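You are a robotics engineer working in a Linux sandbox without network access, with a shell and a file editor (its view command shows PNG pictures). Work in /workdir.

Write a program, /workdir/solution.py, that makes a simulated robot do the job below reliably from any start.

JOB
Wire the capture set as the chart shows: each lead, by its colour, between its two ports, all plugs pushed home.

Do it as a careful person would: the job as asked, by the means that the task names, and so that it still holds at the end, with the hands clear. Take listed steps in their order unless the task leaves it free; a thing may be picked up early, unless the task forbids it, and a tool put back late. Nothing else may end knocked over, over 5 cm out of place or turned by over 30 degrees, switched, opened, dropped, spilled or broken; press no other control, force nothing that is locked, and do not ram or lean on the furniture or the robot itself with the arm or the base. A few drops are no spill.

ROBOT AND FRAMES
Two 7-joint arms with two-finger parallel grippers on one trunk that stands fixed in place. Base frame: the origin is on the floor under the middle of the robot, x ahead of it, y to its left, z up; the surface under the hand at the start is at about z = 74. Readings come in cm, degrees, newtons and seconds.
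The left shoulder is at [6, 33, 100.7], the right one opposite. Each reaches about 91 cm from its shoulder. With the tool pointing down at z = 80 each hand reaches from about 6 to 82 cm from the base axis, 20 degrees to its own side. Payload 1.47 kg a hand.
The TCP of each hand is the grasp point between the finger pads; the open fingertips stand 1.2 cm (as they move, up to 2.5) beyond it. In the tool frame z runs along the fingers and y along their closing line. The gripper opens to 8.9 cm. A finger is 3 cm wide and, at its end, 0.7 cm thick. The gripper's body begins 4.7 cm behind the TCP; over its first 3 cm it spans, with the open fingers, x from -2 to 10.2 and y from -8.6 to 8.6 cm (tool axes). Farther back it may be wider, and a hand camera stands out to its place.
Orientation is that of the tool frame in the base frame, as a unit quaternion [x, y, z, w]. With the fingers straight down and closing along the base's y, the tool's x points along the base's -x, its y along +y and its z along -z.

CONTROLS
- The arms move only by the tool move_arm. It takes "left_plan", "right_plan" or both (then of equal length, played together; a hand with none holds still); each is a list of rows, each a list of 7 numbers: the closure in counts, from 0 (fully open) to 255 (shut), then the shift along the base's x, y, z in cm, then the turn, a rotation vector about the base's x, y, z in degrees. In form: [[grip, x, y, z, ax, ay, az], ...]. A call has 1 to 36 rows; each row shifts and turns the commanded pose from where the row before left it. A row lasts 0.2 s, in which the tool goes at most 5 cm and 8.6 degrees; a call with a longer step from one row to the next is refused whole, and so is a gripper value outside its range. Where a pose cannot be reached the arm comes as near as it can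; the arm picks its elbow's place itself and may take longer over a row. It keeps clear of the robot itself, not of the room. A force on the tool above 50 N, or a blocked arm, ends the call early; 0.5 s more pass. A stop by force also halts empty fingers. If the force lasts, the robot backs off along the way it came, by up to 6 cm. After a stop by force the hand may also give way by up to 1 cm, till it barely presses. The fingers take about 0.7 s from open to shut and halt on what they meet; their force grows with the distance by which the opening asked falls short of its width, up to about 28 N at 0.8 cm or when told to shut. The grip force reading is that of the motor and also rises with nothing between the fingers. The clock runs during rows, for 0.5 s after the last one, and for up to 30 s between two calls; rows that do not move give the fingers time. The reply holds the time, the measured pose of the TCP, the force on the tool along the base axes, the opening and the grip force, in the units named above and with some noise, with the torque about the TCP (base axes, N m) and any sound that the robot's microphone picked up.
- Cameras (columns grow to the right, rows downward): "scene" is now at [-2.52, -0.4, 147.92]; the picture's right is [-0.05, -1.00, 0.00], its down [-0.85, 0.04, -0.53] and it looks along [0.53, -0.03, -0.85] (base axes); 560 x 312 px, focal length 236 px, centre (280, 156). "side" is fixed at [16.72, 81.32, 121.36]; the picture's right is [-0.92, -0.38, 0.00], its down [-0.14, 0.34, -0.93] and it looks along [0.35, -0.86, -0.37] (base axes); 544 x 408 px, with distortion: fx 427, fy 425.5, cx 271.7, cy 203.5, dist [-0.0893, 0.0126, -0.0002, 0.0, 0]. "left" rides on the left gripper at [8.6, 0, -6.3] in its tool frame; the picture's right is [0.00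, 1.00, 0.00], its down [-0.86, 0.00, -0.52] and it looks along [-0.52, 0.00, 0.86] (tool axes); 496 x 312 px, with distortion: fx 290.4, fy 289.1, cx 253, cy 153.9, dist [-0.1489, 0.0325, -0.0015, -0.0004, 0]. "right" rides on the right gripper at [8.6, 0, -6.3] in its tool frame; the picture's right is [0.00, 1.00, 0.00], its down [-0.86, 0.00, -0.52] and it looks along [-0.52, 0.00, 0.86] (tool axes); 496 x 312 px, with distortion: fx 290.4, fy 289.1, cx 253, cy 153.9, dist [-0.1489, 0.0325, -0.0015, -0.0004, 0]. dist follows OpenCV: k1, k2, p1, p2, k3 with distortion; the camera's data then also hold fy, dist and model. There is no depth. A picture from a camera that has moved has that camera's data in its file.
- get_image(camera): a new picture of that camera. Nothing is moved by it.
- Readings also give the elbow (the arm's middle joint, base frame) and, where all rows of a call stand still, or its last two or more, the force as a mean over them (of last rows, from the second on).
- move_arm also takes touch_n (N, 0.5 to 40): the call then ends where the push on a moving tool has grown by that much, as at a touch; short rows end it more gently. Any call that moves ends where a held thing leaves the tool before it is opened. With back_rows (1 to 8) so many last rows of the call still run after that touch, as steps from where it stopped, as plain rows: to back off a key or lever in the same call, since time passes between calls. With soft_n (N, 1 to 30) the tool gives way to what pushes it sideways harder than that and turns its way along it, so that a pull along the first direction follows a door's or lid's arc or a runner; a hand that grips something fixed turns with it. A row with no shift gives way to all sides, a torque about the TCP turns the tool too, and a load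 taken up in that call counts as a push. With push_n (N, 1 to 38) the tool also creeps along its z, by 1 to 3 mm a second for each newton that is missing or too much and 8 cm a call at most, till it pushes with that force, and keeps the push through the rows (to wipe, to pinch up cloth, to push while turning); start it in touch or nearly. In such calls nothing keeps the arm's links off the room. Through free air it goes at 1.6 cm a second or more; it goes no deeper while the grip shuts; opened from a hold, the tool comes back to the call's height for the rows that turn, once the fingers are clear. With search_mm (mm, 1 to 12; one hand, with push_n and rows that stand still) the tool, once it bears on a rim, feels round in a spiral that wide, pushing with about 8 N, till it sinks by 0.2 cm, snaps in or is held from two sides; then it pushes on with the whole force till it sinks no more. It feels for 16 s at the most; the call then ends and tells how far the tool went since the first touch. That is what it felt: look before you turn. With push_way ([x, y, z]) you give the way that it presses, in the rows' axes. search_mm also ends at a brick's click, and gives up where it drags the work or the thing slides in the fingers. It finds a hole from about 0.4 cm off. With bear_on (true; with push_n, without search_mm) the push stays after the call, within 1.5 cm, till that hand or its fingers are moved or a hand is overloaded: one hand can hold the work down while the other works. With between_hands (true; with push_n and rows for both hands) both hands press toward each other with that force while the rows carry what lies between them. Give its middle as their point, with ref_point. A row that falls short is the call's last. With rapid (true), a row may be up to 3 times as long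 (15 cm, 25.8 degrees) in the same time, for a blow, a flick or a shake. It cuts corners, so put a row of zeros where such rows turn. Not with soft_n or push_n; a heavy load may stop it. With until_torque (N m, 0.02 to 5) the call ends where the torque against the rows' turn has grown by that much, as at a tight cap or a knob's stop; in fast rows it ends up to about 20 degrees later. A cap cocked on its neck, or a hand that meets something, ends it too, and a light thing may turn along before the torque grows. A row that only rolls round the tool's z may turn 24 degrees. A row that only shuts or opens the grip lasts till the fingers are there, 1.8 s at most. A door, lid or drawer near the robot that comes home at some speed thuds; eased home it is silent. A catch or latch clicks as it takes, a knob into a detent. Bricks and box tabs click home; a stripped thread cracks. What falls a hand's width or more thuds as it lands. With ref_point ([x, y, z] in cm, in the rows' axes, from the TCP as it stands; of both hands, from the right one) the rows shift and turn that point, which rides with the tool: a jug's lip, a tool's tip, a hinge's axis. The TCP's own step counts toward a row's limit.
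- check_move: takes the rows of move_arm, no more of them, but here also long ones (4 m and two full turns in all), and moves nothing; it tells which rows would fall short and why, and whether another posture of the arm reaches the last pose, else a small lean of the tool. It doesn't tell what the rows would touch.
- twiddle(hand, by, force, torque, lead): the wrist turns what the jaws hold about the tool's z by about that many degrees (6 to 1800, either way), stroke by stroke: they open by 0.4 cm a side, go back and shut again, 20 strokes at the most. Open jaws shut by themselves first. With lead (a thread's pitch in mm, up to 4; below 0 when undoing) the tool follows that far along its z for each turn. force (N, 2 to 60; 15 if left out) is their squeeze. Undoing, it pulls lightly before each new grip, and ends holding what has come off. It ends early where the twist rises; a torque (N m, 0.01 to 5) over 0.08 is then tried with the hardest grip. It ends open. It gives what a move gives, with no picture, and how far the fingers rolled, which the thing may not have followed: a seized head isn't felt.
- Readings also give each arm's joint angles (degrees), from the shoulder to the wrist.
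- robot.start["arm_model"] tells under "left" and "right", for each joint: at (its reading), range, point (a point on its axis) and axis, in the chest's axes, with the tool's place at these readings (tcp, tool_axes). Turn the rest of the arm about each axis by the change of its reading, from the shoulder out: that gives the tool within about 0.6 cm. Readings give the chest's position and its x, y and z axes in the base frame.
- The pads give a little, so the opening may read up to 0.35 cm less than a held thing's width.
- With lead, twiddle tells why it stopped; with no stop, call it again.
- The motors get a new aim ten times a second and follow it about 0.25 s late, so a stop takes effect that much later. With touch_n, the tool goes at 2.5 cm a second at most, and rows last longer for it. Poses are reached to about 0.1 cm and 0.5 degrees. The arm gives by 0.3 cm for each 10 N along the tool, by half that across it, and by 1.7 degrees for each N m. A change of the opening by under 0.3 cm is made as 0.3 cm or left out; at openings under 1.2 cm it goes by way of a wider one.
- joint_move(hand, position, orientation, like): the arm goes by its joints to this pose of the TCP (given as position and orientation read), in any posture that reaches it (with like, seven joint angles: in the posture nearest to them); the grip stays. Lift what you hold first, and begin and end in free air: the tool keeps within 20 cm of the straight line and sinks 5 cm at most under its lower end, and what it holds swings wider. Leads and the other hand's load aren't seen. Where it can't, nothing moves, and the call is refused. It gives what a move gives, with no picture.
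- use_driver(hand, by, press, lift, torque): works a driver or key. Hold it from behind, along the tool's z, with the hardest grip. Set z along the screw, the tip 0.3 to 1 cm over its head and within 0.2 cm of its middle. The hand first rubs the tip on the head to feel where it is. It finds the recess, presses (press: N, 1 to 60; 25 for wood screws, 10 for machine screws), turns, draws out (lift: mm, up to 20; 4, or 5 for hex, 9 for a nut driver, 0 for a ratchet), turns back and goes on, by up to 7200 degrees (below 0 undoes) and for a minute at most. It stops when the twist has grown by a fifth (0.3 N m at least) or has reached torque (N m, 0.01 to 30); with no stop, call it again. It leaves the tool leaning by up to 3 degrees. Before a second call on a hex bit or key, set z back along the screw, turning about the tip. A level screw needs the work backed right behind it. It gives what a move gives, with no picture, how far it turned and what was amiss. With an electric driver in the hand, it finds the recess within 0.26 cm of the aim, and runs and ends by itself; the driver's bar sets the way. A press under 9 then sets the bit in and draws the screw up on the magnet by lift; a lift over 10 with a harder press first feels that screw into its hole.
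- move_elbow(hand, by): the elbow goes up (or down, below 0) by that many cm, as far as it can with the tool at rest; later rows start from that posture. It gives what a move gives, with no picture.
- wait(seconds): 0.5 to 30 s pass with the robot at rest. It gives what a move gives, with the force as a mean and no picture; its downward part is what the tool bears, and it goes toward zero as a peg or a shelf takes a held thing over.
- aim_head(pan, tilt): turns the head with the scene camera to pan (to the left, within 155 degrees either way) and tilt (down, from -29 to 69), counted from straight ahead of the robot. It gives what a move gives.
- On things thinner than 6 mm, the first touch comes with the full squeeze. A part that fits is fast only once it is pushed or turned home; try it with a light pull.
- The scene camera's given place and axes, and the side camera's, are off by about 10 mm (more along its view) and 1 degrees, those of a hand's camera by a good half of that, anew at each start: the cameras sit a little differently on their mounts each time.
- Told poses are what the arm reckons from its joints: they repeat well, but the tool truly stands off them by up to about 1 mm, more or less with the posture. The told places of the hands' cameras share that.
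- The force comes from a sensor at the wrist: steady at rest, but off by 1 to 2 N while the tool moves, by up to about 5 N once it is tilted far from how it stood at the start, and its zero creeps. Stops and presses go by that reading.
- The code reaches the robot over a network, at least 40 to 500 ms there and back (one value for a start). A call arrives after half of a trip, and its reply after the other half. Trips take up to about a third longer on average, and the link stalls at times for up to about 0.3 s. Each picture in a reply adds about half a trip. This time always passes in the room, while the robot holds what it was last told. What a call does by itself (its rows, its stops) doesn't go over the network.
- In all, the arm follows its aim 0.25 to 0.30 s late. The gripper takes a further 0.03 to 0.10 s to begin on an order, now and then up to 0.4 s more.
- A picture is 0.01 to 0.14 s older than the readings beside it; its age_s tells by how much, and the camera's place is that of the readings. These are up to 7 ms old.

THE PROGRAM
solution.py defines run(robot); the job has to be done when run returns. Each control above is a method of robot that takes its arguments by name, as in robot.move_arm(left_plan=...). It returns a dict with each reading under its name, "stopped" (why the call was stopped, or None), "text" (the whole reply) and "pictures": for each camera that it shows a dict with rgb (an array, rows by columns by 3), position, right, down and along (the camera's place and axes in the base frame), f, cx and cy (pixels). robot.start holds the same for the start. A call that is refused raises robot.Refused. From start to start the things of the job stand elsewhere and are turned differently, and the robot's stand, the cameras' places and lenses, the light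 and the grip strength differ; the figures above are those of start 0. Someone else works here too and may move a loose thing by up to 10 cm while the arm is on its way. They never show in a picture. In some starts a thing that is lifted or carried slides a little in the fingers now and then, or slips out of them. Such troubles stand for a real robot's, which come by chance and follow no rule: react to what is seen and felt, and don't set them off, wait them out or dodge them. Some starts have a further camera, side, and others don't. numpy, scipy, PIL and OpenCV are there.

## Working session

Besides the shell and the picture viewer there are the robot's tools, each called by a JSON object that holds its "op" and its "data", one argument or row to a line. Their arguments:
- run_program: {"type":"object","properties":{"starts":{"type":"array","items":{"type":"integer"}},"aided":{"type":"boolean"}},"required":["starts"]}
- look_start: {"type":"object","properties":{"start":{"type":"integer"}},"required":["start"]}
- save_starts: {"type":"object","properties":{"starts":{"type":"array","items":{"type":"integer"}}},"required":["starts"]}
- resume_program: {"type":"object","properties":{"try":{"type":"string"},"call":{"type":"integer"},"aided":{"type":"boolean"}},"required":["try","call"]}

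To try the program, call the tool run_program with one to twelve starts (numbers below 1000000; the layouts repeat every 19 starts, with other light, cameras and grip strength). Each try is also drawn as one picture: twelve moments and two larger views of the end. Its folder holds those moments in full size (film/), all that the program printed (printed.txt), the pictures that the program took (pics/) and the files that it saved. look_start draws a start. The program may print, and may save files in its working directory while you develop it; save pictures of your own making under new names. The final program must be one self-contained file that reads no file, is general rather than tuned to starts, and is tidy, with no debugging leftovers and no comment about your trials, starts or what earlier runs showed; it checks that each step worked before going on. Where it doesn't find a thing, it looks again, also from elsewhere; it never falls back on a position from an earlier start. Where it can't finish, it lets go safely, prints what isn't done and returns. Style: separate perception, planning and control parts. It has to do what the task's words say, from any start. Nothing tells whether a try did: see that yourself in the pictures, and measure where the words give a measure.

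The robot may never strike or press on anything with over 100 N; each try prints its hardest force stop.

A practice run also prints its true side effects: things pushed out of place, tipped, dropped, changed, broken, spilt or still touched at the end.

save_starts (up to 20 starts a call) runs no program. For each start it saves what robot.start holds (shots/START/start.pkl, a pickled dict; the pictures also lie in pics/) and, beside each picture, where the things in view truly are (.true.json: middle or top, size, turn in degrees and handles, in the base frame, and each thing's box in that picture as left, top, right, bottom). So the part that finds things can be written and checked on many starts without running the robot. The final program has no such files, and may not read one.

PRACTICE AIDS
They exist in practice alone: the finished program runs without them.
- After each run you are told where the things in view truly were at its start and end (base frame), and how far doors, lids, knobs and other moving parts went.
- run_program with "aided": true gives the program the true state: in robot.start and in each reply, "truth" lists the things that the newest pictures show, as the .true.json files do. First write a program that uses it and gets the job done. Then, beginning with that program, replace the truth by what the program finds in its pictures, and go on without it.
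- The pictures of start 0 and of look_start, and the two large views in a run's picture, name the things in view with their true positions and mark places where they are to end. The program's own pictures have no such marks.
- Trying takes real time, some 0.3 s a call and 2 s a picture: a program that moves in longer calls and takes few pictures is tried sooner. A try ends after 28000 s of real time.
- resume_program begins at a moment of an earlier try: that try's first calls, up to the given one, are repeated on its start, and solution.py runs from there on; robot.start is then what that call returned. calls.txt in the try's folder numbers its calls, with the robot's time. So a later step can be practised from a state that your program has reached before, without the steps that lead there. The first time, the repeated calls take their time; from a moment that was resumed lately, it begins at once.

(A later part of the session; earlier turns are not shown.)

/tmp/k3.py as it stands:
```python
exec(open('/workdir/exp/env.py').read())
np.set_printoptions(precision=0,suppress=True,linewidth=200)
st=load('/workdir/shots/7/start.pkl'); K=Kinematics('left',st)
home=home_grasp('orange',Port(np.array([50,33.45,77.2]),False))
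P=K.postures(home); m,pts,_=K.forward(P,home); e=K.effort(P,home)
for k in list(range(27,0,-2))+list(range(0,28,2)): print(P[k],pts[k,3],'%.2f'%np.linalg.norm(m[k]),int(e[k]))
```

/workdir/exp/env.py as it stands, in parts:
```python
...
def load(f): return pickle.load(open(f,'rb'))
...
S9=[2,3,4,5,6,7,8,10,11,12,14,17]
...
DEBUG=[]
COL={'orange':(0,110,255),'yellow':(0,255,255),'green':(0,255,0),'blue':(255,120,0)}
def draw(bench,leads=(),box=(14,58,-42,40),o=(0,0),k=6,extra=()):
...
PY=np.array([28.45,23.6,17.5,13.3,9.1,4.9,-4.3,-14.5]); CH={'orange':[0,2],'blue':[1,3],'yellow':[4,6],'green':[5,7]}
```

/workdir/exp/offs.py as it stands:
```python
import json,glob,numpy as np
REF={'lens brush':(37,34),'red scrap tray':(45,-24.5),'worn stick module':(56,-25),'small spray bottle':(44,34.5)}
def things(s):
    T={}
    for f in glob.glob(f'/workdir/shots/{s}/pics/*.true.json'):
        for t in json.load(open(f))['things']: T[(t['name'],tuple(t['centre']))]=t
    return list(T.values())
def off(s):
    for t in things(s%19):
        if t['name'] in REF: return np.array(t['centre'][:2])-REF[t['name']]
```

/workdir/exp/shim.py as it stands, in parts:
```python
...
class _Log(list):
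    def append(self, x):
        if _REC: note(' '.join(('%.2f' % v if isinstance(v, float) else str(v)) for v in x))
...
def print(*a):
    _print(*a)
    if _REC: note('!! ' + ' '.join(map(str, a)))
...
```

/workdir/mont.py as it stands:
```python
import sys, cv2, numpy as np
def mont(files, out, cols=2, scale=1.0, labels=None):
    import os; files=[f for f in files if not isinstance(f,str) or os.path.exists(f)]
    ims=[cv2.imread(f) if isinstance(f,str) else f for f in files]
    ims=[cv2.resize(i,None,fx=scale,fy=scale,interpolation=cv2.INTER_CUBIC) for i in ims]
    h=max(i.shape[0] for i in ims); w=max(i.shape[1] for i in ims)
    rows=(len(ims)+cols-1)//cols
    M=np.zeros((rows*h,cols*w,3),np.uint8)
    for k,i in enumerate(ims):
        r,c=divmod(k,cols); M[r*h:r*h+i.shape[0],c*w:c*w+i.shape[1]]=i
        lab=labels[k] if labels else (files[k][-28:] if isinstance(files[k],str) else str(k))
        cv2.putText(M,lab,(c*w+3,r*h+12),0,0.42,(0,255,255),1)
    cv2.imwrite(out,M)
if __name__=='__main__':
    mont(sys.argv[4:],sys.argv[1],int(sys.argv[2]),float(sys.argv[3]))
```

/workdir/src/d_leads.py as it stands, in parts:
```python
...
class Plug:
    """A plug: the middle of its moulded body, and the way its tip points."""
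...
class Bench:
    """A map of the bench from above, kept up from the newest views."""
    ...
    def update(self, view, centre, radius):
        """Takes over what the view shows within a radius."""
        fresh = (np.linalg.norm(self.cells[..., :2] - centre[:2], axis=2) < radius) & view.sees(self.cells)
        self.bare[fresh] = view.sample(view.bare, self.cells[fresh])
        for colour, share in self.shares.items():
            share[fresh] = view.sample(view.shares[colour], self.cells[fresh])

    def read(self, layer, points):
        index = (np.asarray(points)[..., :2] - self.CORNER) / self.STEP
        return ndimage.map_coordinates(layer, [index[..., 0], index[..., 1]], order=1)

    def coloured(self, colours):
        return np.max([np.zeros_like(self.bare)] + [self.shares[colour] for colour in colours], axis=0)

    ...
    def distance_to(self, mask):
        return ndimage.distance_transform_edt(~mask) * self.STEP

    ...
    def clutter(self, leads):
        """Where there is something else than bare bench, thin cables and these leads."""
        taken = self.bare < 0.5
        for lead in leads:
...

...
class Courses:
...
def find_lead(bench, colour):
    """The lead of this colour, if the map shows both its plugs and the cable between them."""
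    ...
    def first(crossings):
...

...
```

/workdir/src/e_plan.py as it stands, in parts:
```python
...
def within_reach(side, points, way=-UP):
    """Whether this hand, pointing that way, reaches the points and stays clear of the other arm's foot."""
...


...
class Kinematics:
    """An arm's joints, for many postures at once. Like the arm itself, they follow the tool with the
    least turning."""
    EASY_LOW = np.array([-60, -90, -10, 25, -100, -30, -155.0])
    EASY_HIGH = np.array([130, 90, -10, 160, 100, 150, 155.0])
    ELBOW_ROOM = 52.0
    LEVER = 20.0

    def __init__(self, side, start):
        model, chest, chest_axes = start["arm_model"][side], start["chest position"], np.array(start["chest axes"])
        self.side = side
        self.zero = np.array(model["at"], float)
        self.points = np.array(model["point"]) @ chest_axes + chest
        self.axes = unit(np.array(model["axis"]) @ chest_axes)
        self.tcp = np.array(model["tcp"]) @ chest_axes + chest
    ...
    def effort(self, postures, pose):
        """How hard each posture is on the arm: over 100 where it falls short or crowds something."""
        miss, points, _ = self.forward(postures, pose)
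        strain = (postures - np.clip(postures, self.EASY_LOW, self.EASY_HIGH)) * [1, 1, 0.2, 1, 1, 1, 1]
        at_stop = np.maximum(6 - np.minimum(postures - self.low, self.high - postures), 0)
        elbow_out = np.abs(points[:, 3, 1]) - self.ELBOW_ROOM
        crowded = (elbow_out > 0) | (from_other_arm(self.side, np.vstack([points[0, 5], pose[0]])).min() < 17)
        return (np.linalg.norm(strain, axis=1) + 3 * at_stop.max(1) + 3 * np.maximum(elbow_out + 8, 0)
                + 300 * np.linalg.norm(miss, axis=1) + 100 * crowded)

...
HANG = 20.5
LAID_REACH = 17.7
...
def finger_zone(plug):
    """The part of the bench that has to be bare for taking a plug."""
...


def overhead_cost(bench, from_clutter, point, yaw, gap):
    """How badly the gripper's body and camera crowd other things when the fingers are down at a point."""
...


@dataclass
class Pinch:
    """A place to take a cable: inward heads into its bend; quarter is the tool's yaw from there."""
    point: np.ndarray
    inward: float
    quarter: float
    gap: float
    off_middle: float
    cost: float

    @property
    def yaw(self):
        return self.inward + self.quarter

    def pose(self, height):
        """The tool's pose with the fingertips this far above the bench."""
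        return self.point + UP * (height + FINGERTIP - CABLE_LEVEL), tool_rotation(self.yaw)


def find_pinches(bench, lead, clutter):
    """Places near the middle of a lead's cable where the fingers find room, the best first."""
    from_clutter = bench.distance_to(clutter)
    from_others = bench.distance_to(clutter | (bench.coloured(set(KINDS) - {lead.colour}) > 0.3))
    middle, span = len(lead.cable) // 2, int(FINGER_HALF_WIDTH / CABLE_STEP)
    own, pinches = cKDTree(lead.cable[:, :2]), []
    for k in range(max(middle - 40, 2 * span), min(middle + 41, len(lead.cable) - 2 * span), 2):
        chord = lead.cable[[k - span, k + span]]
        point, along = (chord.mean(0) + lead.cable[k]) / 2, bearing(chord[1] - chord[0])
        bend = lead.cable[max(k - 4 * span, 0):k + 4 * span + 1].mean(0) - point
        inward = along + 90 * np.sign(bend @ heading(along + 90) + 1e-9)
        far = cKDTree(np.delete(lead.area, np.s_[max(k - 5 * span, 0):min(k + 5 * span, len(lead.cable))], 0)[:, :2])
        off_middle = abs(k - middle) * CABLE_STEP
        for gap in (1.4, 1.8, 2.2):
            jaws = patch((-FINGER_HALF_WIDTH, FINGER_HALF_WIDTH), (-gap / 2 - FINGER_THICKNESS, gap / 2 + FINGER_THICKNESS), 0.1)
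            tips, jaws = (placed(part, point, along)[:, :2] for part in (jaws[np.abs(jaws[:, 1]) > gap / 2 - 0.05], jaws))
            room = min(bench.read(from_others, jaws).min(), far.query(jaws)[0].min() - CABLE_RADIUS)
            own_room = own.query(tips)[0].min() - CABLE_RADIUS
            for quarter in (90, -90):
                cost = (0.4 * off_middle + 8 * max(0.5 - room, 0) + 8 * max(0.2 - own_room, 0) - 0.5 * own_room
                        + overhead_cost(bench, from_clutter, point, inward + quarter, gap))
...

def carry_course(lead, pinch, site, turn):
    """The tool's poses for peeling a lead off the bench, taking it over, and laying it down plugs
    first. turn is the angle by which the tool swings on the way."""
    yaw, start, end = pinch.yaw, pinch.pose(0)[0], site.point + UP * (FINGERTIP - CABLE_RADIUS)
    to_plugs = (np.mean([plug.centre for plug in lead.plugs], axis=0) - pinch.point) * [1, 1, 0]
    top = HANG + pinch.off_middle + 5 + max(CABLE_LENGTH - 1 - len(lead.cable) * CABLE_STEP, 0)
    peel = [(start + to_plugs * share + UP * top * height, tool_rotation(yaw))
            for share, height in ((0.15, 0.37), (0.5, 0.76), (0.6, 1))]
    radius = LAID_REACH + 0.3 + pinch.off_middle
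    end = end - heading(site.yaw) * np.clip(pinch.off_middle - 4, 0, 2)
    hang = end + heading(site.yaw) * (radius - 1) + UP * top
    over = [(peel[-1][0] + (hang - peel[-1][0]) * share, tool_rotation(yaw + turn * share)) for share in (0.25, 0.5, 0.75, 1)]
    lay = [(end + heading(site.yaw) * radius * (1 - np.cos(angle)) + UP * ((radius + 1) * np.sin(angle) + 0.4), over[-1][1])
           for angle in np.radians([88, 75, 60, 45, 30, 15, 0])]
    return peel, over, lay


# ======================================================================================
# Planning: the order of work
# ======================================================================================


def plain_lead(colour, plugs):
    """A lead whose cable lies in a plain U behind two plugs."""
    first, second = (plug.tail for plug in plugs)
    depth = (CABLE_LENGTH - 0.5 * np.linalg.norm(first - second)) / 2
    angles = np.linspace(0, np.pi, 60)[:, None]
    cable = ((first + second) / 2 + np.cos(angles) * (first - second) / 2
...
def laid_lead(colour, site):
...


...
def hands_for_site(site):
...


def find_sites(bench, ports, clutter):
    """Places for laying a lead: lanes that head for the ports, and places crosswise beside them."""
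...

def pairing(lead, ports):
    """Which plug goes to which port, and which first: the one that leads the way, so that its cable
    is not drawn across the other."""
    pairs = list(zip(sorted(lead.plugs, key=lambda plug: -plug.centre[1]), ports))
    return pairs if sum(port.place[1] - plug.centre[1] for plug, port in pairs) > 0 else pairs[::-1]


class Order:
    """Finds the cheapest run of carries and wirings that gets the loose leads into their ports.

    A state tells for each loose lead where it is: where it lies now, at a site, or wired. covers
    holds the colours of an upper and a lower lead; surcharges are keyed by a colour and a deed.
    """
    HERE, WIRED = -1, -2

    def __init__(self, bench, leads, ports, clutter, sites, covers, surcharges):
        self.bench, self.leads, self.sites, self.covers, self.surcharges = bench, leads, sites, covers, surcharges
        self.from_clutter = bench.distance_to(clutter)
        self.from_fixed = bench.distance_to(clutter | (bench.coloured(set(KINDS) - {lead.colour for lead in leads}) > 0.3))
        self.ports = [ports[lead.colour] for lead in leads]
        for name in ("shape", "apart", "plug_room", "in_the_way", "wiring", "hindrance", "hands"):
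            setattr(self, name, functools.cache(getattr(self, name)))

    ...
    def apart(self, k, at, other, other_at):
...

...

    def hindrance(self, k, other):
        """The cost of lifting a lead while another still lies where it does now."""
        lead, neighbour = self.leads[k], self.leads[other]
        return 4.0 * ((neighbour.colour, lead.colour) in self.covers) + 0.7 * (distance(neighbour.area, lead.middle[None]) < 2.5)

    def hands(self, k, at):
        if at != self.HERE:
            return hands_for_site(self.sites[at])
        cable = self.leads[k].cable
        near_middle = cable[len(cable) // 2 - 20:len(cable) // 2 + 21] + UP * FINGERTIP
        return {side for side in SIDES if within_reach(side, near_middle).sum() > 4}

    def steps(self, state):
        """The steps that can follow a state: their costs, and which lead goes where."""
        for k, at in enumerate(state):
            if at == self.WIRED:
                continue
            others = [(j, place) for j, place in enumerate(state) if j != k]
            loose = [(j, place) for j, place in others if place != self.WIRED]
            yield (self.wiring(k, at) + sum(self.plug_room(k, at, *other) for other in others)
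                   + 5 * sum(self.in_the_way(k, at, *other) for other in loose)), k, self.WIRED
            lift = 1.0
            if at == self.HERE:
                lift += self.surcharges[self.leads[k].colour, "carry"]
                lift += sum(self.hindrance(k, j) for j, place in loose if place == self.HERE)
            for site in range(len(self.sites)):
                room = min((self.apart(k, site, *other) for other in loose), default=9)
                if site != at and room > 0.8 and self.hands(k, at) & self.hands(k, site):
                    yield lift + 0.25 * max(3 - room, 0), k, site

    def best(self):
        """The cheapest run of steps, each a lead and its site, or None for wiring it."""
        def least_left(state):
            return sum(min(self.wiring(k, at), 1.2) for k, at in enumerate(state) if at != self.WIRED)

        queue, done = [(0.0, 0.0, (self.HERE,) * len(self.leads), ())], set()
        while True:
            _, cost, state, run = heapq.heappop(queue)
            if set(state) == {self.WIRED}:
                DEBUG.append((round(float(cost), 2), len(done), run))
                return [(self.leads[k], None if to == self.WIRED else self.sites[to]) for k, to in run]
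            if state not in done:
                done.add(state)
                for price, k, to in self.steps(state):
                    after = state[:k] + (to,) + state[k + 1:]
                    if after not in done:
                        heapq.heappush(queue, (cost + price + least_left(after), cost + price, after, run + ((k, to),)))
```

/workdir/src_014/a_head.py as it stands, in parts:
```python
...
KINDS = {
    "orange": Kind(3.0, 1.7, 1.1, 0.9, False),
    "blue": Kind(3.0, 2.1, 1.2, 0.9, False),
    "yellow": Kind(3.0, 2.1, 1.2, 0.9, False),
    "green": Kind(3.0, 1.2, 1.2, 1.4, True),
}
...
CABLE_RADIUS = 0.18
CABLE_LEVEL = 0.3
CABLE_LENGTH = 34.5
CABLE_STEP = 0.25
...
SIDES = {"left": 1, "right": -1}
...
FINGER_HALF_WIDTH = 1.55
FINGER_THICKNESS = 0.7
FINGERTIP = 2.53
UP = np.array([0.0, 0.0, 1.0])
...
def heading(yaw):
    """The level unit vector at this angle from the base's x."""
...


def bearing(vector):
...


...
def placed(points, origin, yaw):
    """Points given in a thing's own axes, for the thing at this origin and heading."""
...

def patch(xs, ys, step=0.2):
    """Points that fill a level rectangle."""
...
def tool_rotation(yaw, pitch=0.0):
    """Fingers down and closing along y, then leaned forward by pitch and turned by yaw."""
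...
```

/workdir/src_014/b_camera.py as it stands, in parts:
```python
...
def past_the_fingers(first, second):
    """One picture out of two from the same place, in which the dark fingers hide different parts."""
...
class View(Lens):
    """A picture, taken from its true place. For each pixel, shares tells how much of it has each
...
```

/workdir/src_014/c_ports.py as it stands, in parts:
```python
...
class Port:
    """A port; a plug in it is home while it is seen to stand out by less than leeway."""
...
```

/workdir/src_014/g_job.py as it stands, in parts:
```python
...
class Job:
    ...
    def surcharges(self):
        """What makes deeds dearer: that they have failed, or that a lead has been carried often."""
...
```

View /workdir/v/a.png

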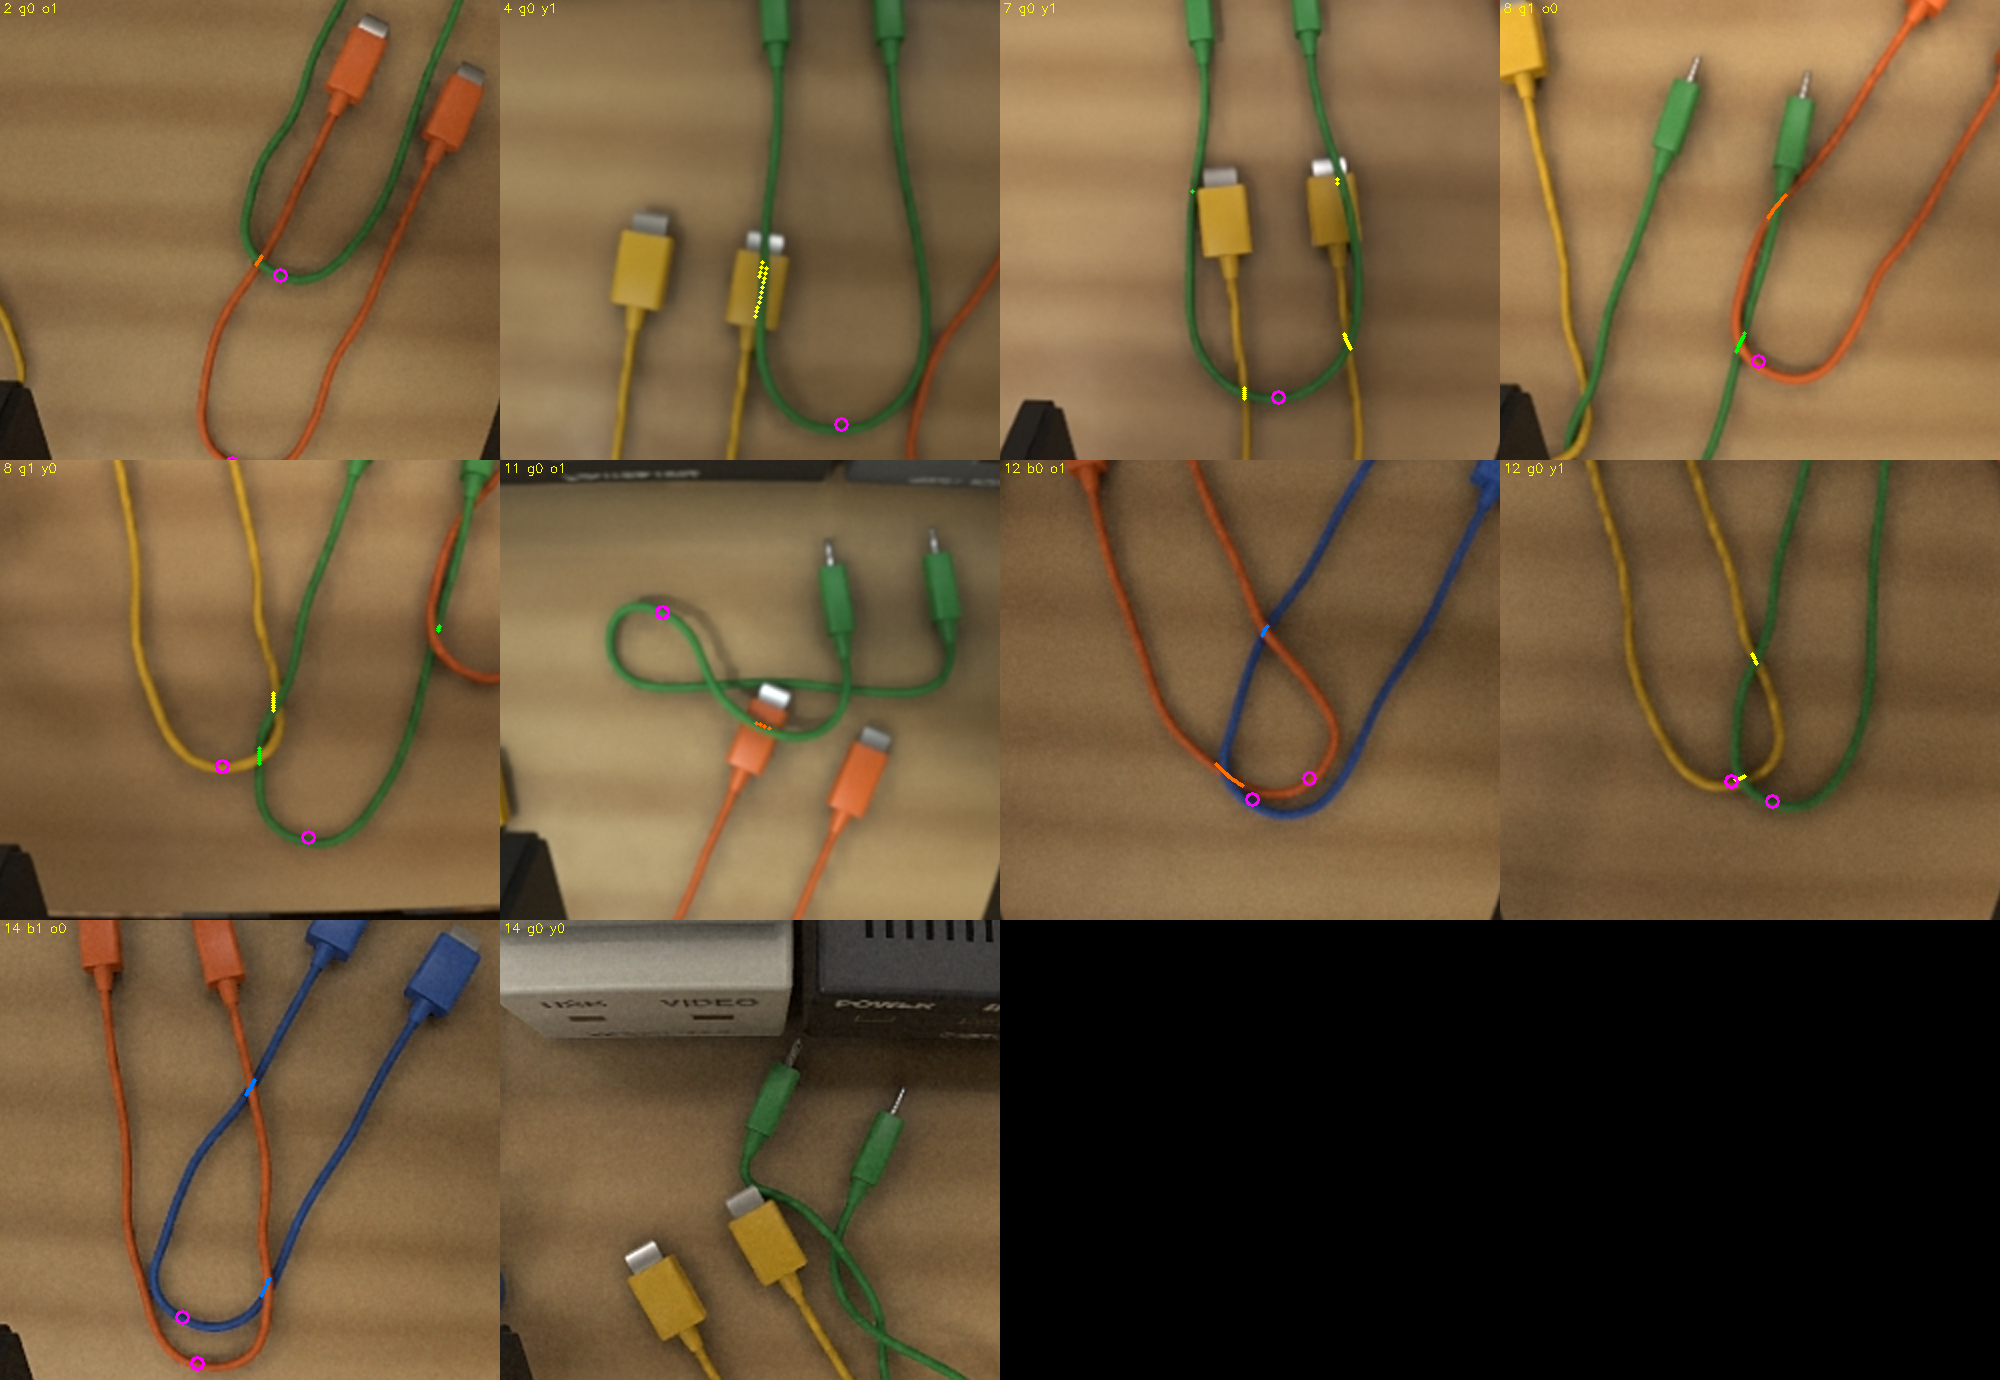

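```bash
cd /workdir && cat > /tmp/ed.py <<'E'
def sub(f,a,b):
    s=open('/workdir/src/'+f).read(); assert s.count(a)==1,(f,a[:50],s.count(a)); open('/workdir/src/'+f,'w').write(s.replace(a,b))
def between(f,a,b,new):
    s=open('/workdir/src/'+f).read(); i=s.index(a); j=s.index(b,i) if b else len(s); open('/workdir/src/'+f,'w').write(s[:i]+new+s[j:])
E
python3 - <<'E'
exec(open('/tmp/ed.py').read())
f='e_plan.py'
sub(f,'''    ELBOW_ROOM = 52.0
''','''    ELBOW_ROOM = (12.0, 52.0)
''')
sub(f,'''        elbow_out = np.abs(points[:, 3, 1]) - self.ELBOW_ROOM
''','''        elbow = points[:, 3, 1] * SIDES[self.side]
        elbow_out = np.maximum(self.ELBOW_ROOM[0] - elbow, elbow - self.ELBOW_ROOM[1])
''')
between(f,'@dataclass\nclass Pinch','@dataclass\nclass Site','''@dataclass
class Pinch:
    """A place to take a cable, with the tool's yaw and the fingers' opening."""
    point: np.ndarray
    yaw: float
    gap: float
    off_middle: float
    cost: float

    def pose(self, height):
        """The tool's pose with the fingertips this far above the bench."""
        return self.point + UP * (height + FINGERTIP - CABLE_LEVEL), tool_rotation(self.yaw)


def find_pinches(bench, lead, clutter):
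    """Places near the middle of a lead's cable where the fingers find room, the best first. A loop
    is shunned, as it would stay on the finger inside it."""
    from_clutter = bench.distance_to(clutter)
    from_others = bench.distance_to(clutter | (bench.coloured(set(KINDS) - {lead.colour}) > 0.3))
    count, span = len(lead.cable), int(FINGER_HALF_WIDTH / CABLE_STEP)
    own, area, looped, pinches = cKDTree(lead.cable[:, :2]), lead.area, lead.looped, []
    for k in range(2 * span + 4, count - 2 * span - 4, 2):
        chord = lead.cable[[k - span, k + span]]
        point, along = (chord.mean(0) + lead.cable[k]) / 2, bearing(chord[1] - chord[0])
        far = cKDTree(np.delete(area, np.s_[max(k - 5 * span, 0):min(k + 5 * span, count)], 0)[:, :2])
        off_middle = abs(k - count // 2) * CABLE_STEP
        for gap in (1.4, 1.8, 2.2):
            side = gap / 2 + FINGER_THICKNESS
            jaws = patch((-FINGER_HALF_WIDTH, FINGER_HALF_WIDTH), (-side, side), 0.1)
            tips, jaws = (placed(part, point, along)[:, :2] for part in (jaws[np.abs(jaws[:, 1]) > gap / 2 - 0.05], jaws))
            room = min(bench.read(from_others, jaws).min(), far.query(jaws)[0].min() - CABLE_RADIUS)
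            own_room = own.query(tips)[0].min() - CABLE_RADIUS
            cost = 0.4 * off_middle + 8 * max(0.5 - room, 0) + 8 * max(0.2 - own_room, 0) - 0.5 * own_room + 20 * looped[k]
            pinches += [Pinch(point, yaw, gap, off_middle, cost + overhead_cost(bench, from_clutter, point, yaw, gap))
                        for yaw in (along, along + 180)]
    return sorted(pinches, key=lambda pinch: pinch.cost)


''')
between(f,'def carry_course','# ====','''def carry_course(lead, pinch, site, turn):
    """The tool's poses for peeling a lead off the bench, taking it over, and laying it down plugs
    first. turn is the angle by which the tool swings on the way."""
    yaw, start, end = pinch.yaw, pinch.pose(0)[0], site.point + UP * (FINGERTIP - CABLE_RADIUS)
    to_plugs = (np.mean([plug.centre for plug in lead.plugs], axis=0) - pinch.point) * [1, 1, 0]
    top = HANG + pinch.off_middle + 5 + max(CABLE_LENGTH - 1 - len(lead.cable) * CABLE_STEP, 0)
    peel = [(start + to_plugs * share + UP * top * height, tool_rotation(yaw))
            for share, height in ((0.15, 0.37), (0.5, 0.76), (0.6, 1))]
    ahead = heading(site.yaw) * (LAID_REACH + 0.3 + min(pinch.off_middle, 4))
    hang = end + ahead - heading(site.yaw) + UP * top
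    over = [(peel[-1][0] + (hang - peel[-1][0]) * share, tool_rotation(yaw + turn * share))
            for share in (0.25, 0.5, 0.75, 1)]
    height = LAID_REACH + 1.3 + pinch.off_middle
    lay = [(end + ahead * (1 - np.cos(angle)) + UP * (height * np.sin(angle) + 0.4), over[-1][1])
           for angle in np.radians([88, 75, 60, 45, 30, 15, 0])]
    return peel, over, lay


def free_spot(bench, colour, port):
    """Where to put down a plug that is drawn out of a port: the place behind it with the most room."""
    room = bench.distance_to((bench.bare < 0.5) & (ndimage.maximum_filter(bench.shares[colour], 5) < 0.1))
    plugs = [Plug(KINDS[colour], np.array([*(port.place + shift)[:2], bench.height + KINDS[colour].height / 2]), 0.0)
             for shift in patch((-17, -10), (-6, 6), 1)]
    return max(plugs, key=lambda plug: min(bench.read(room, finger_zone(plug)).min(), 3) - 0.1 * abs(plug.centre - port.place)[1])


''')
between(f,'def pairing','class Order','''def pairing(lead, ports):
    """Which plug goes to which port, and which first. If both go the same way, that is the one ahead,
    so that its cable is not drawn across the other; else the one with the shorter way."""
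    pairs = list(zip(sorted(lead.plugs, key=lambda plug: -plug.centre[1]), ports))
    left, right = (port.place[1] - plug.centre[1] for plug, port in pairs)
    left_first = left < -right if left > 0 > right else left + right > 0
    return pairs if left_first else pairs[::-1]


''')
sub(f,'''                lift += self.surcharges[self.leads[k].colour, "carry"]
''','''                lift += self.lifting(k)
''')
sub(f,'''    def hindrance(self, k, other):''','''    def lifting(self, k):
        """What it costs besides to lift a lead as it lies now, apart from the other loose leads."""
        lead = self.leads[k]
        return self.surcharges[lead.colour, "carry"] + 6 * lead.looped[len(lead.cable) // 2]

    def hindrance(self, k, other):''')
sub(f,'"wiring", "hindrance"','"wiring", "lifting", "hindrance"')
E
cat > /tmp/p.py <<'E'
exec(open('/workdir/exp/env.py').read())
M,W=load('exp/mounts.pkl')
ims=[]
def costs(o,run):
    st=[-1]*4
    for k,to in run:
        yield [p for p,kk,t in o.steps(tuple(st)) if (kk,t)==(k,to)][0]; st[k]=to
COV={2:{('green','orange')},4:{('green','yellow')},7:{('green','yellow')},8:{('orange','green'),('yellow','green')},11:{('green','orange')},12:{('blue','orange'),('green','yellow')},14:{('orange','blue')}}
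SS=[int(a) for a in sys.argv[1:]] or S9
for s in SS:
    h='r'; ox,oy=off(s); a=load(f'runs/009_start{s}/{h}sur0.pkl')
    v=View(past_the_fingers(a,load(f'runs/009_start{s}/{h}sur1.pkl')),M[s,h],W[s,h])
    b=Bench(74); b.update(v,v.origin,55)
    leads=[find_lead(b,c) for c in KINDS]; ports=[Port(np.array([55+ox,y+oy,77.2]),0) for y in PY]
    cl=b.clutter(leads)&(b.cells[...,0]>25+ox); t=time.time()
    sites=find_sites(b,ports,cl)
    o=Order(b,leads,{c:[ports[i] for i in CH[c]] for c in CH},cl,sites,COV.get(s,set()),collections.Counter()); run=o.best()
    print(s,len(sites),round(time.time()-t,1),DEBUG[-1][:2],' '.join(l.colour[0]+('W' if z is None else '%.0f/%.0f'%(z.point[1]-oy,z.yaw))+'(%.1f)'%c for (l,z),c in zip(run,costs(o,DEBUG[-1][2]))))
    ex=[]
    for l in leads:
        p=find_pinches(b,l,cl)[0]; ex.append((placed([[-1.55,-p.gap/2-.7,0],[1.55,-p.gap/2-.7,0],[1.55,p.gap/2+.7,0],[-1.55,p.gap/2+.7,0]],p.point,p.yaw),(255,0,255)))
        if p.cost>1: print('    ',l.colour,p.off_middle,p.gap,round(p.cost,1))
    ex+=[(laid_lead(l.colour,z).cable,COL[l.colour]) for l,z in run if z]
    ims.append(draw(b,leads,o=(ox,oy),box=(14,58,-46,36),extra=ex))
mont(ims,'v/a.png',3,labels=[str(s) for s in SS])
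E
python3 /tmp/p.py; python3 /tmp/k3.py | head -16
```

```text
2 19 2.0 (10.81, 617) b14/0(1.5) y-14/-90(1.0) bW(0.9) g24/0(1.7) o10/0(1.0) g-6/0(1.0) o14/0(1.0) oW(0.5) gW(0.2) y4/0(1.0) yW(1.0)
     green 2.0 1.4 3.4
3 21 2.6 (7.89, 829) g-18/-90(1.3) o14/0(1.5) y-2/0(1.2) oW(0.2) b18/0(1.0) bW(0.7) yW(0.2) g-2/0(1.0) gW(0.8)
4 18 2.1 (15.75, 1941) b-22/-90(1.0) g-12/0(1.0) o8/0(1.0) yW(6.8) oW(2.0) b8/0(1.0) bW(1.2) g-2/0(1.0) gW(0.8)
5 17 1.9 (24.03, 2071) g-18/-90(1.3) o8/0(1.7) yW(15.0) oW(2.0) b8/0(1.0) bW(1.2) g-2/0(1.0) gW(0.8)
6 19 2.5 (8.58, 831) y-18/-90(1.0) b24/0(1.7) g-8/0(1.1) b18/0(1.0) bW(0.1) o14/0(1.0) oW(0.5) gW(0.1) y4/0(1.0) yW(1.0)
7 21 3.3 (10.12, 1291) g-18/-90(1.7) y12/0(1.2) o24/0(1.5) y2/0(1.0) o20/0(1.0) oW(0.2) b18/0(1.0) bW(0.7) yW(0.1) g-2/0(1.0) gW(0.8)
     green 1.25 1.8 2.0
8 18 1.1 (21.5, 333) oW(11.4) b-10/0(1.0) y2/0(2.2) g22/0(1.0) y6/0(1.0) yW(0.2) g4/0(1.0) b18/0(1.0) g-2/0(1.0) bW(1.0) gW(0.8)
10 18 1.3 (24.89, 318) gW(10.8) o16/0(1.1) y4/0(1.5) o20/0(1.0) oW(0.2) yW(1.0) bW(9.4)
     green 2.25 1.4 2.6
11 22 1.9 (10.93, 712) y-22/-90(1.0) b20/0(1.2) gW(5.1) bW(0.1) o14/0(1.0) oW(0.5) y4/0(1.0) yW(1.0)
     green 11.25 1.4 5.5
12 19 2.0 (13.24, 635) g-14/-90(1.7) yW(6.2) b20/0(1.7) bW(0.1) oW(1.7) g-2/0(1.0) gW(0.8)
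     orange 3.75 1.4 2.2
     blue 4.5 1.4 2.1
     yellow 4.25 2.2 1.3
14 21 3.3 (15.31, 1765) o-14/-90(1.7) y6/0(1.0) yW(0.2) g6/0(7.0) o20/0(1.0) oW(0.2) b18/0(1.4) g-2/0(1.0) bW(1.0) gW(0.8)
     orange 9.5 1.4 3.5
     blue 7.0 1.4 2.6
     green 10.25 1.4 12.1
17 22 3.6 (7.6, 1772) y-18/-90(1.0) o20/0(1.0) g2/0(1.4) oW(0.2) b18/0(1.0) bW(0.7) gW(0.4) y4/0(1.0) yW(1.0)
[ 84.  65. -88. 137.  78.  67. 129.] [ 14.   7. 113.] 0.00 154
[ 84.  56. -85. 138.  72.  59. 131.] [ 14.   9. 117.] 0.00 147
[ 83.  47. -83. 139.  66.  51. 134.] [ 14.  12. 120.] 0.00 39
[ 81.  38. -80. 139.  60.  44. 137.] [ 14.  15. 123.] 0.00 29
[ 79.  31. -76. 140.  52.  38. 142.] [ 14.  18. 125.] 0.01 19
[ 75.  24. -73. 141.  44.  34. 148.] [ 14.  21. 127.] 0.01 14
[ 71.  19. -68. 142.  35.  30. 154.] [ 14.  24. 128.] 0.01 13
[ 65.  14. -62. 143.  27.  28. 159.] [ 14.  26. 128.] 0.01 12
[ 57.  11. -55. 144.  21.  26. 164.] [ 14.  28. 129.] 0.00 13
[ 48.   9. -47. 144.  15.  26. 168.] [ 14.  29. 129.] 0.00 18
[ 39.   8. -38. 144.  11.  25. 171.] [ 14.  30. 129.] 0.00 29
[ 29.   7. -29. 144.   8.  25. 174.] [ 14.  31. 129.] 0.00 38
[ 19.   6. -20. 144.   5.  25. 176.] [ 14.  32. 129.] 0.00 46
[ 10.   6. -10. 144.   3.  25. 177.] [ 14.  33. 129.] 0.00 53
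[ 10.   6. -10. 144.   3.  25. 177.] [ 14.  33. 129.] 0.00 53
[ -0.   6.  -0. 144.   0.  25. 179.] [ 14.  33. 129.] 0.00 60
```

View /workdir/v/a.png

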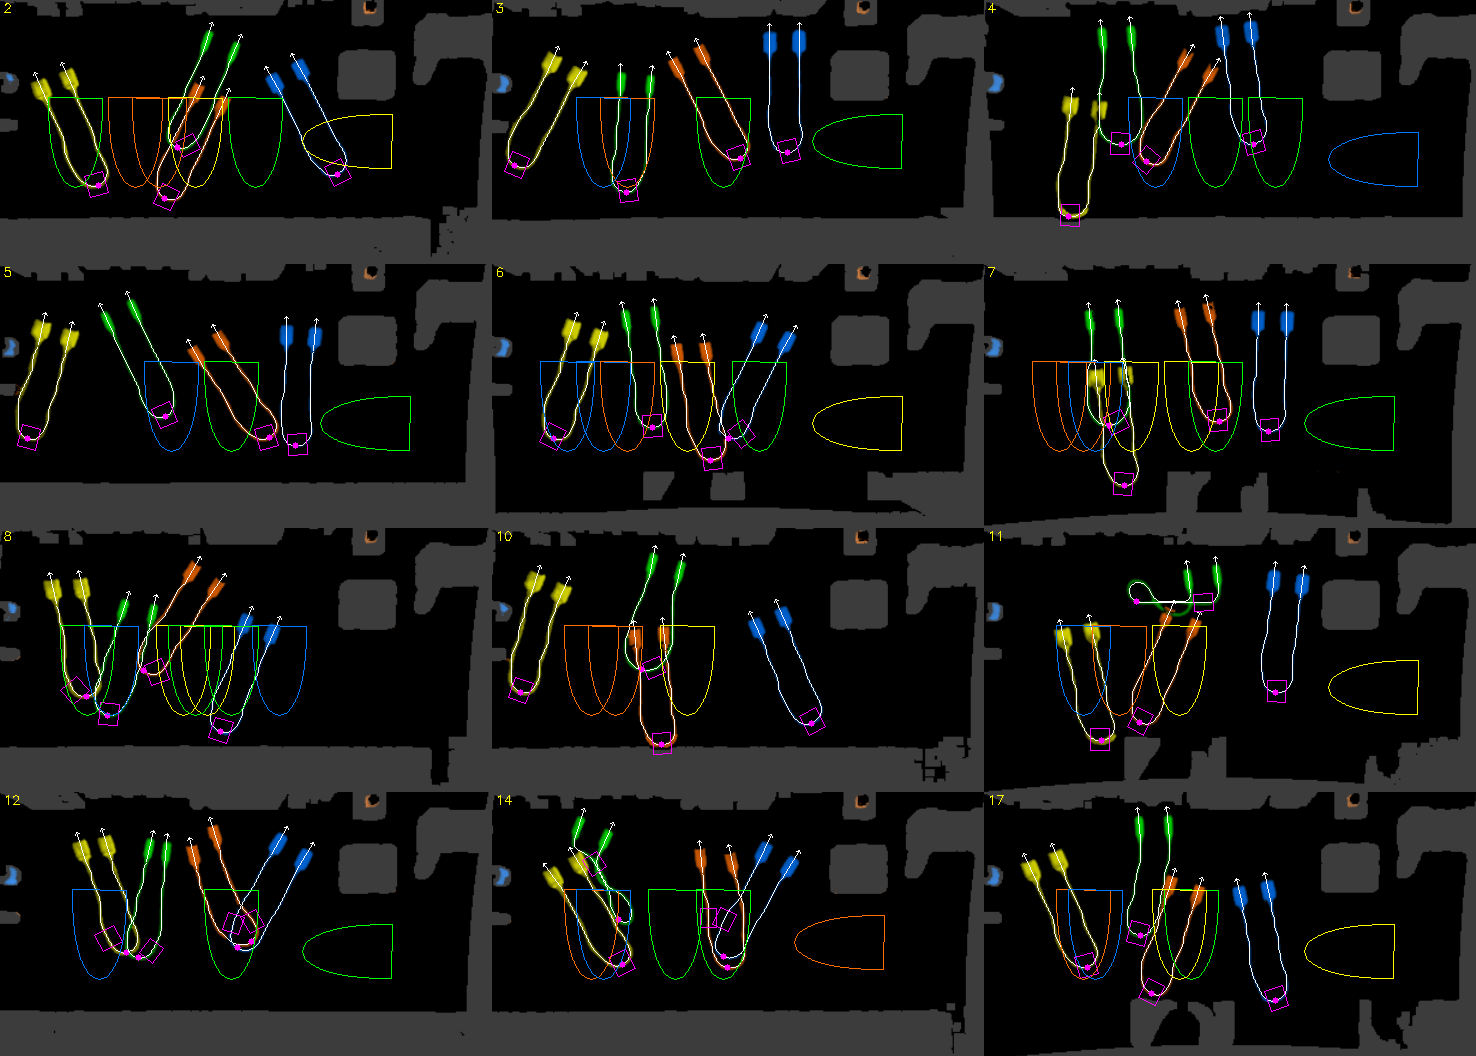

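```bash
cd /workdir && python3 - <<'E'
exec(open('/tmp/ed.py').read())
f='e_plan.py'
between(f,'    def lifting(self, k):','    def hindrance','''    def lifting(self, k, at, side):
        """The cost of lifting a lead with one hand: the more, the farther from its middle that has to be."""
        if at != self.HERE:
            return 1.0 if side in self.hands[at] else np.inf
        lead = self.leads[k]
        usable = np.flatnonzero((within_reach(side, lead.cable + UP * FINGERTIP) & ~lead.looped)[16:-16]) + 16
        off_middle = np.min(np.abs(usable - len(lead.cable) // 2) * CABLE_STEP, initial=np.inf)
        return 1.0 + 0.4 * off_middle + self.surcharges[lead.colour, "carry"]

''')
between(f,'    def hands(self, k, at):','    def steps','')
between(f,'            lift = 1.0\n','    def best','''            hindered = sum(self.hindrance(k, j) for j, place in loose if at == place == self.HERE)
            for site, sides in enumerate(self.hands):
                room = min((self.apart(k, site, *other) for other in loose), default=9)
                lift = min(self.lifting(k, at, side) for side in sides)
                if site != at and room > 0.8 and np.isfinite(lift):
                    yield lift + hindered + 0.25 * max(3 - room, 0), k, site

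''')
sub(f,'"hindrance", "hands")','"hindrance")')
sub(f,'''        self.ports = [ports[lead.colour] for lead in leads]
''','''        self.ports = [ports[lead.colour] for lead in leads]
        self.hands = [hands_for_site(site) for site in sites]
''')
E
sed -i 's/^    leads=\[find_lead/    C=b.cells-[ox,oy,0]; b.bare[(C[...,0]>22.5)\&(C[...,0]<41)\&(C[...,1]<-30)\&(C[...,1]>-62)]=1\n&/' /tmp/p.py; python3 /tmp/p.py
```

```text
2 22 3.4 (9.61, 1491) y-48/90(1.0) b18/0(2.1) bW(0.1) g-10/0(1.8) o14/0(1.0) oW(0.5) y4/0(1.0) yW(0.3) g-2/0(1.0) gW(0.8)
     green 2.0 1.4 3.4
3 23 4.1 (7.61, 3121) g-42/90(1.0) o14/0(1.5) y-2/0(1.2) oW(0.2) b18/0(1.0) bW(0.7) yW(0.2) g-2/0(1.0) gW(0.8)
4 18 2.8 (15.75, 2216) b-22/-90(1.0) g-12/0(1.0) o8/0(1.0) yW(6.8) oW(2.0) b8/0(1.0) bW(1.2) g-2/0(1.0) gW(0.8)
5 18 3.0 (9.94, 2041) g-22/-90(1.0) o16/0(1.9) y-0/0(2.7) oW(0.2) yW(0.2) b8/0(1.0) bW(1.2) g-2/0(1.0) gW(0.8)
6 23 4.1 (8.58, 2159) y-18/-90(1.0) b24/0(1.7) g-8/0(1.1) b18/0(1.0) bW(0.1) o14/0(1.0) oW(0.5) gW(0.1) y4/0(1.0) yW(1.0)
7 25 6.0 (10.12, 5442) g-18/-90(1.7) y12/0(1.2) o24/0(1.5) y2/0(1.0) o20/0(1.0) oW(0.2) b18/0(1.0) bW(0.7) yW(0.1) g-2/0(1.0) gW(0.8)
     green 1.25 1.8 2.0
8 21 4.0 (12.95, 2988) b-38/90(1.0) o-10/0(1.7) y2/0(2.2) g22/0(1.0) y6/0(1.0) yW(0.2) g4/0(1.0) o20/0(1.0) oW(0.2) b18/0(1.0) g-2/0(1.0) bW(1.0) gW(0.8)
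10 21 3.5 (10.06, 1393) y-42/90(1.0) o20/0(1.4) g2/0(1.1) oW(0.2) b18/0(3.3) bW(0.7) gW(0.4) y4/0(1.0) yW(1.0)
     green 2.25 1.4 2.6
11 25 3.2 (10.52, 942) y-22/-90(1.0) b20/0(1.2) g-8/0(4.5) bW(0.1) o14/0(1.0) gW(0.1) oW(0.5) y4/0(1.0) yW(1.0)
     green 11.25 1.4 5.5
12 21 2.6 (9.26, 867) b-48/90(1.7) o-22/-90(1.4) g-0/0(1.7) gW(0.1) yW(1.2) o20/0(1.0) oW(0.2) b18/0(1.0) bW(1.0)
     orange 3.75 1.4 2.2
     blue 4.5 1.4 2.1
     yellow 4.25 2.2 1.3
14 23 4.7 (12.26, 2585) y-48/90(1.0) g-18/-90(5.1) o20/0(1.7) oW(0.2) b8/0(1.0) bW(0.4) y4/0(1.0) yW(0.1) g-2/0(1.0) gW(0.8)
     orange 9.5 1.4 3.5
     blue 7.0 1.4 2.6
     green 10.25 1.4 12.1
17 25 5.1 (7.6, 2793) y-18/-90(1.0) o20/0(1.0) g2/0(1.4) oW(0.2) b18/0(1.0) bW(0.7) gW(0.4) y4/0(1.0) yW(1.0)
```

```bash
cd /workdir && grep -h "REFUSED\|!! \|STOP" runs/014_start*/notes.txt | cut -c13-230 | sed 's/[0-9.]\+/#/g' | sort | uniq -c | sort -rn | head -30
```

```text
     10 REFUSED joint_move it found no way there; nothing moved
      6 !! Setback: the right hand did not get where it was sent: out of reach#
      5 !! Setback: the right arm found no way: it found no way there; nothing moved#
      5 !! Setback: the left arm found no way: it found no way there; nothing moved#
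      5 !! Setback: the fingers met something beside the plug#
      4 !! Setback: the fingers did not get the cable alone#
      4 !! Setback: no arm reaches that place#
      3 !! Setback: the yellow plug does not go home#
      3 !! Setback: the orange plug does not go home#
      3 !! Setback: the left hand did not get where it was sent: out of reach#
      2 !! Setback: the lead has been moved#
      2 !! Setback: the green plug does not go home#
      2 !! Setback: the arm cannot follow the whole carry#
      2 !! Not done: not every plug was seen to be home#
      2 !! Not done: leads not wired: orange, yellow, green, blue#
      2 !! Done: all plugs were seen home in their ports#
      1 STOP stopped in row # (right hand): the arm was blocked; the commanded pose is now the measured one
      1 STOP stopped in row # (right hand): the arm was blocked (forearm on something outside); the commanded pose is now the measured one
      1 !! Setback: there is no steady place to take the cable#
      1 !! Setback: the right hand did not get where it was sent: stopped in row # (right hand): the arm was blocked (forearm on something outside); the commanded pose is now the measured one#
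      1 !! Setback: the orange plug is not in its port#
      1 !! Setback: the blue plug does not go home#
      1 !! Setback: no loose lead is to be seen#
      1 !! Setback: no hand reaches both the orange plug and its port#
      1 !! Not done: leads not wired: orange, yellow, green#
```

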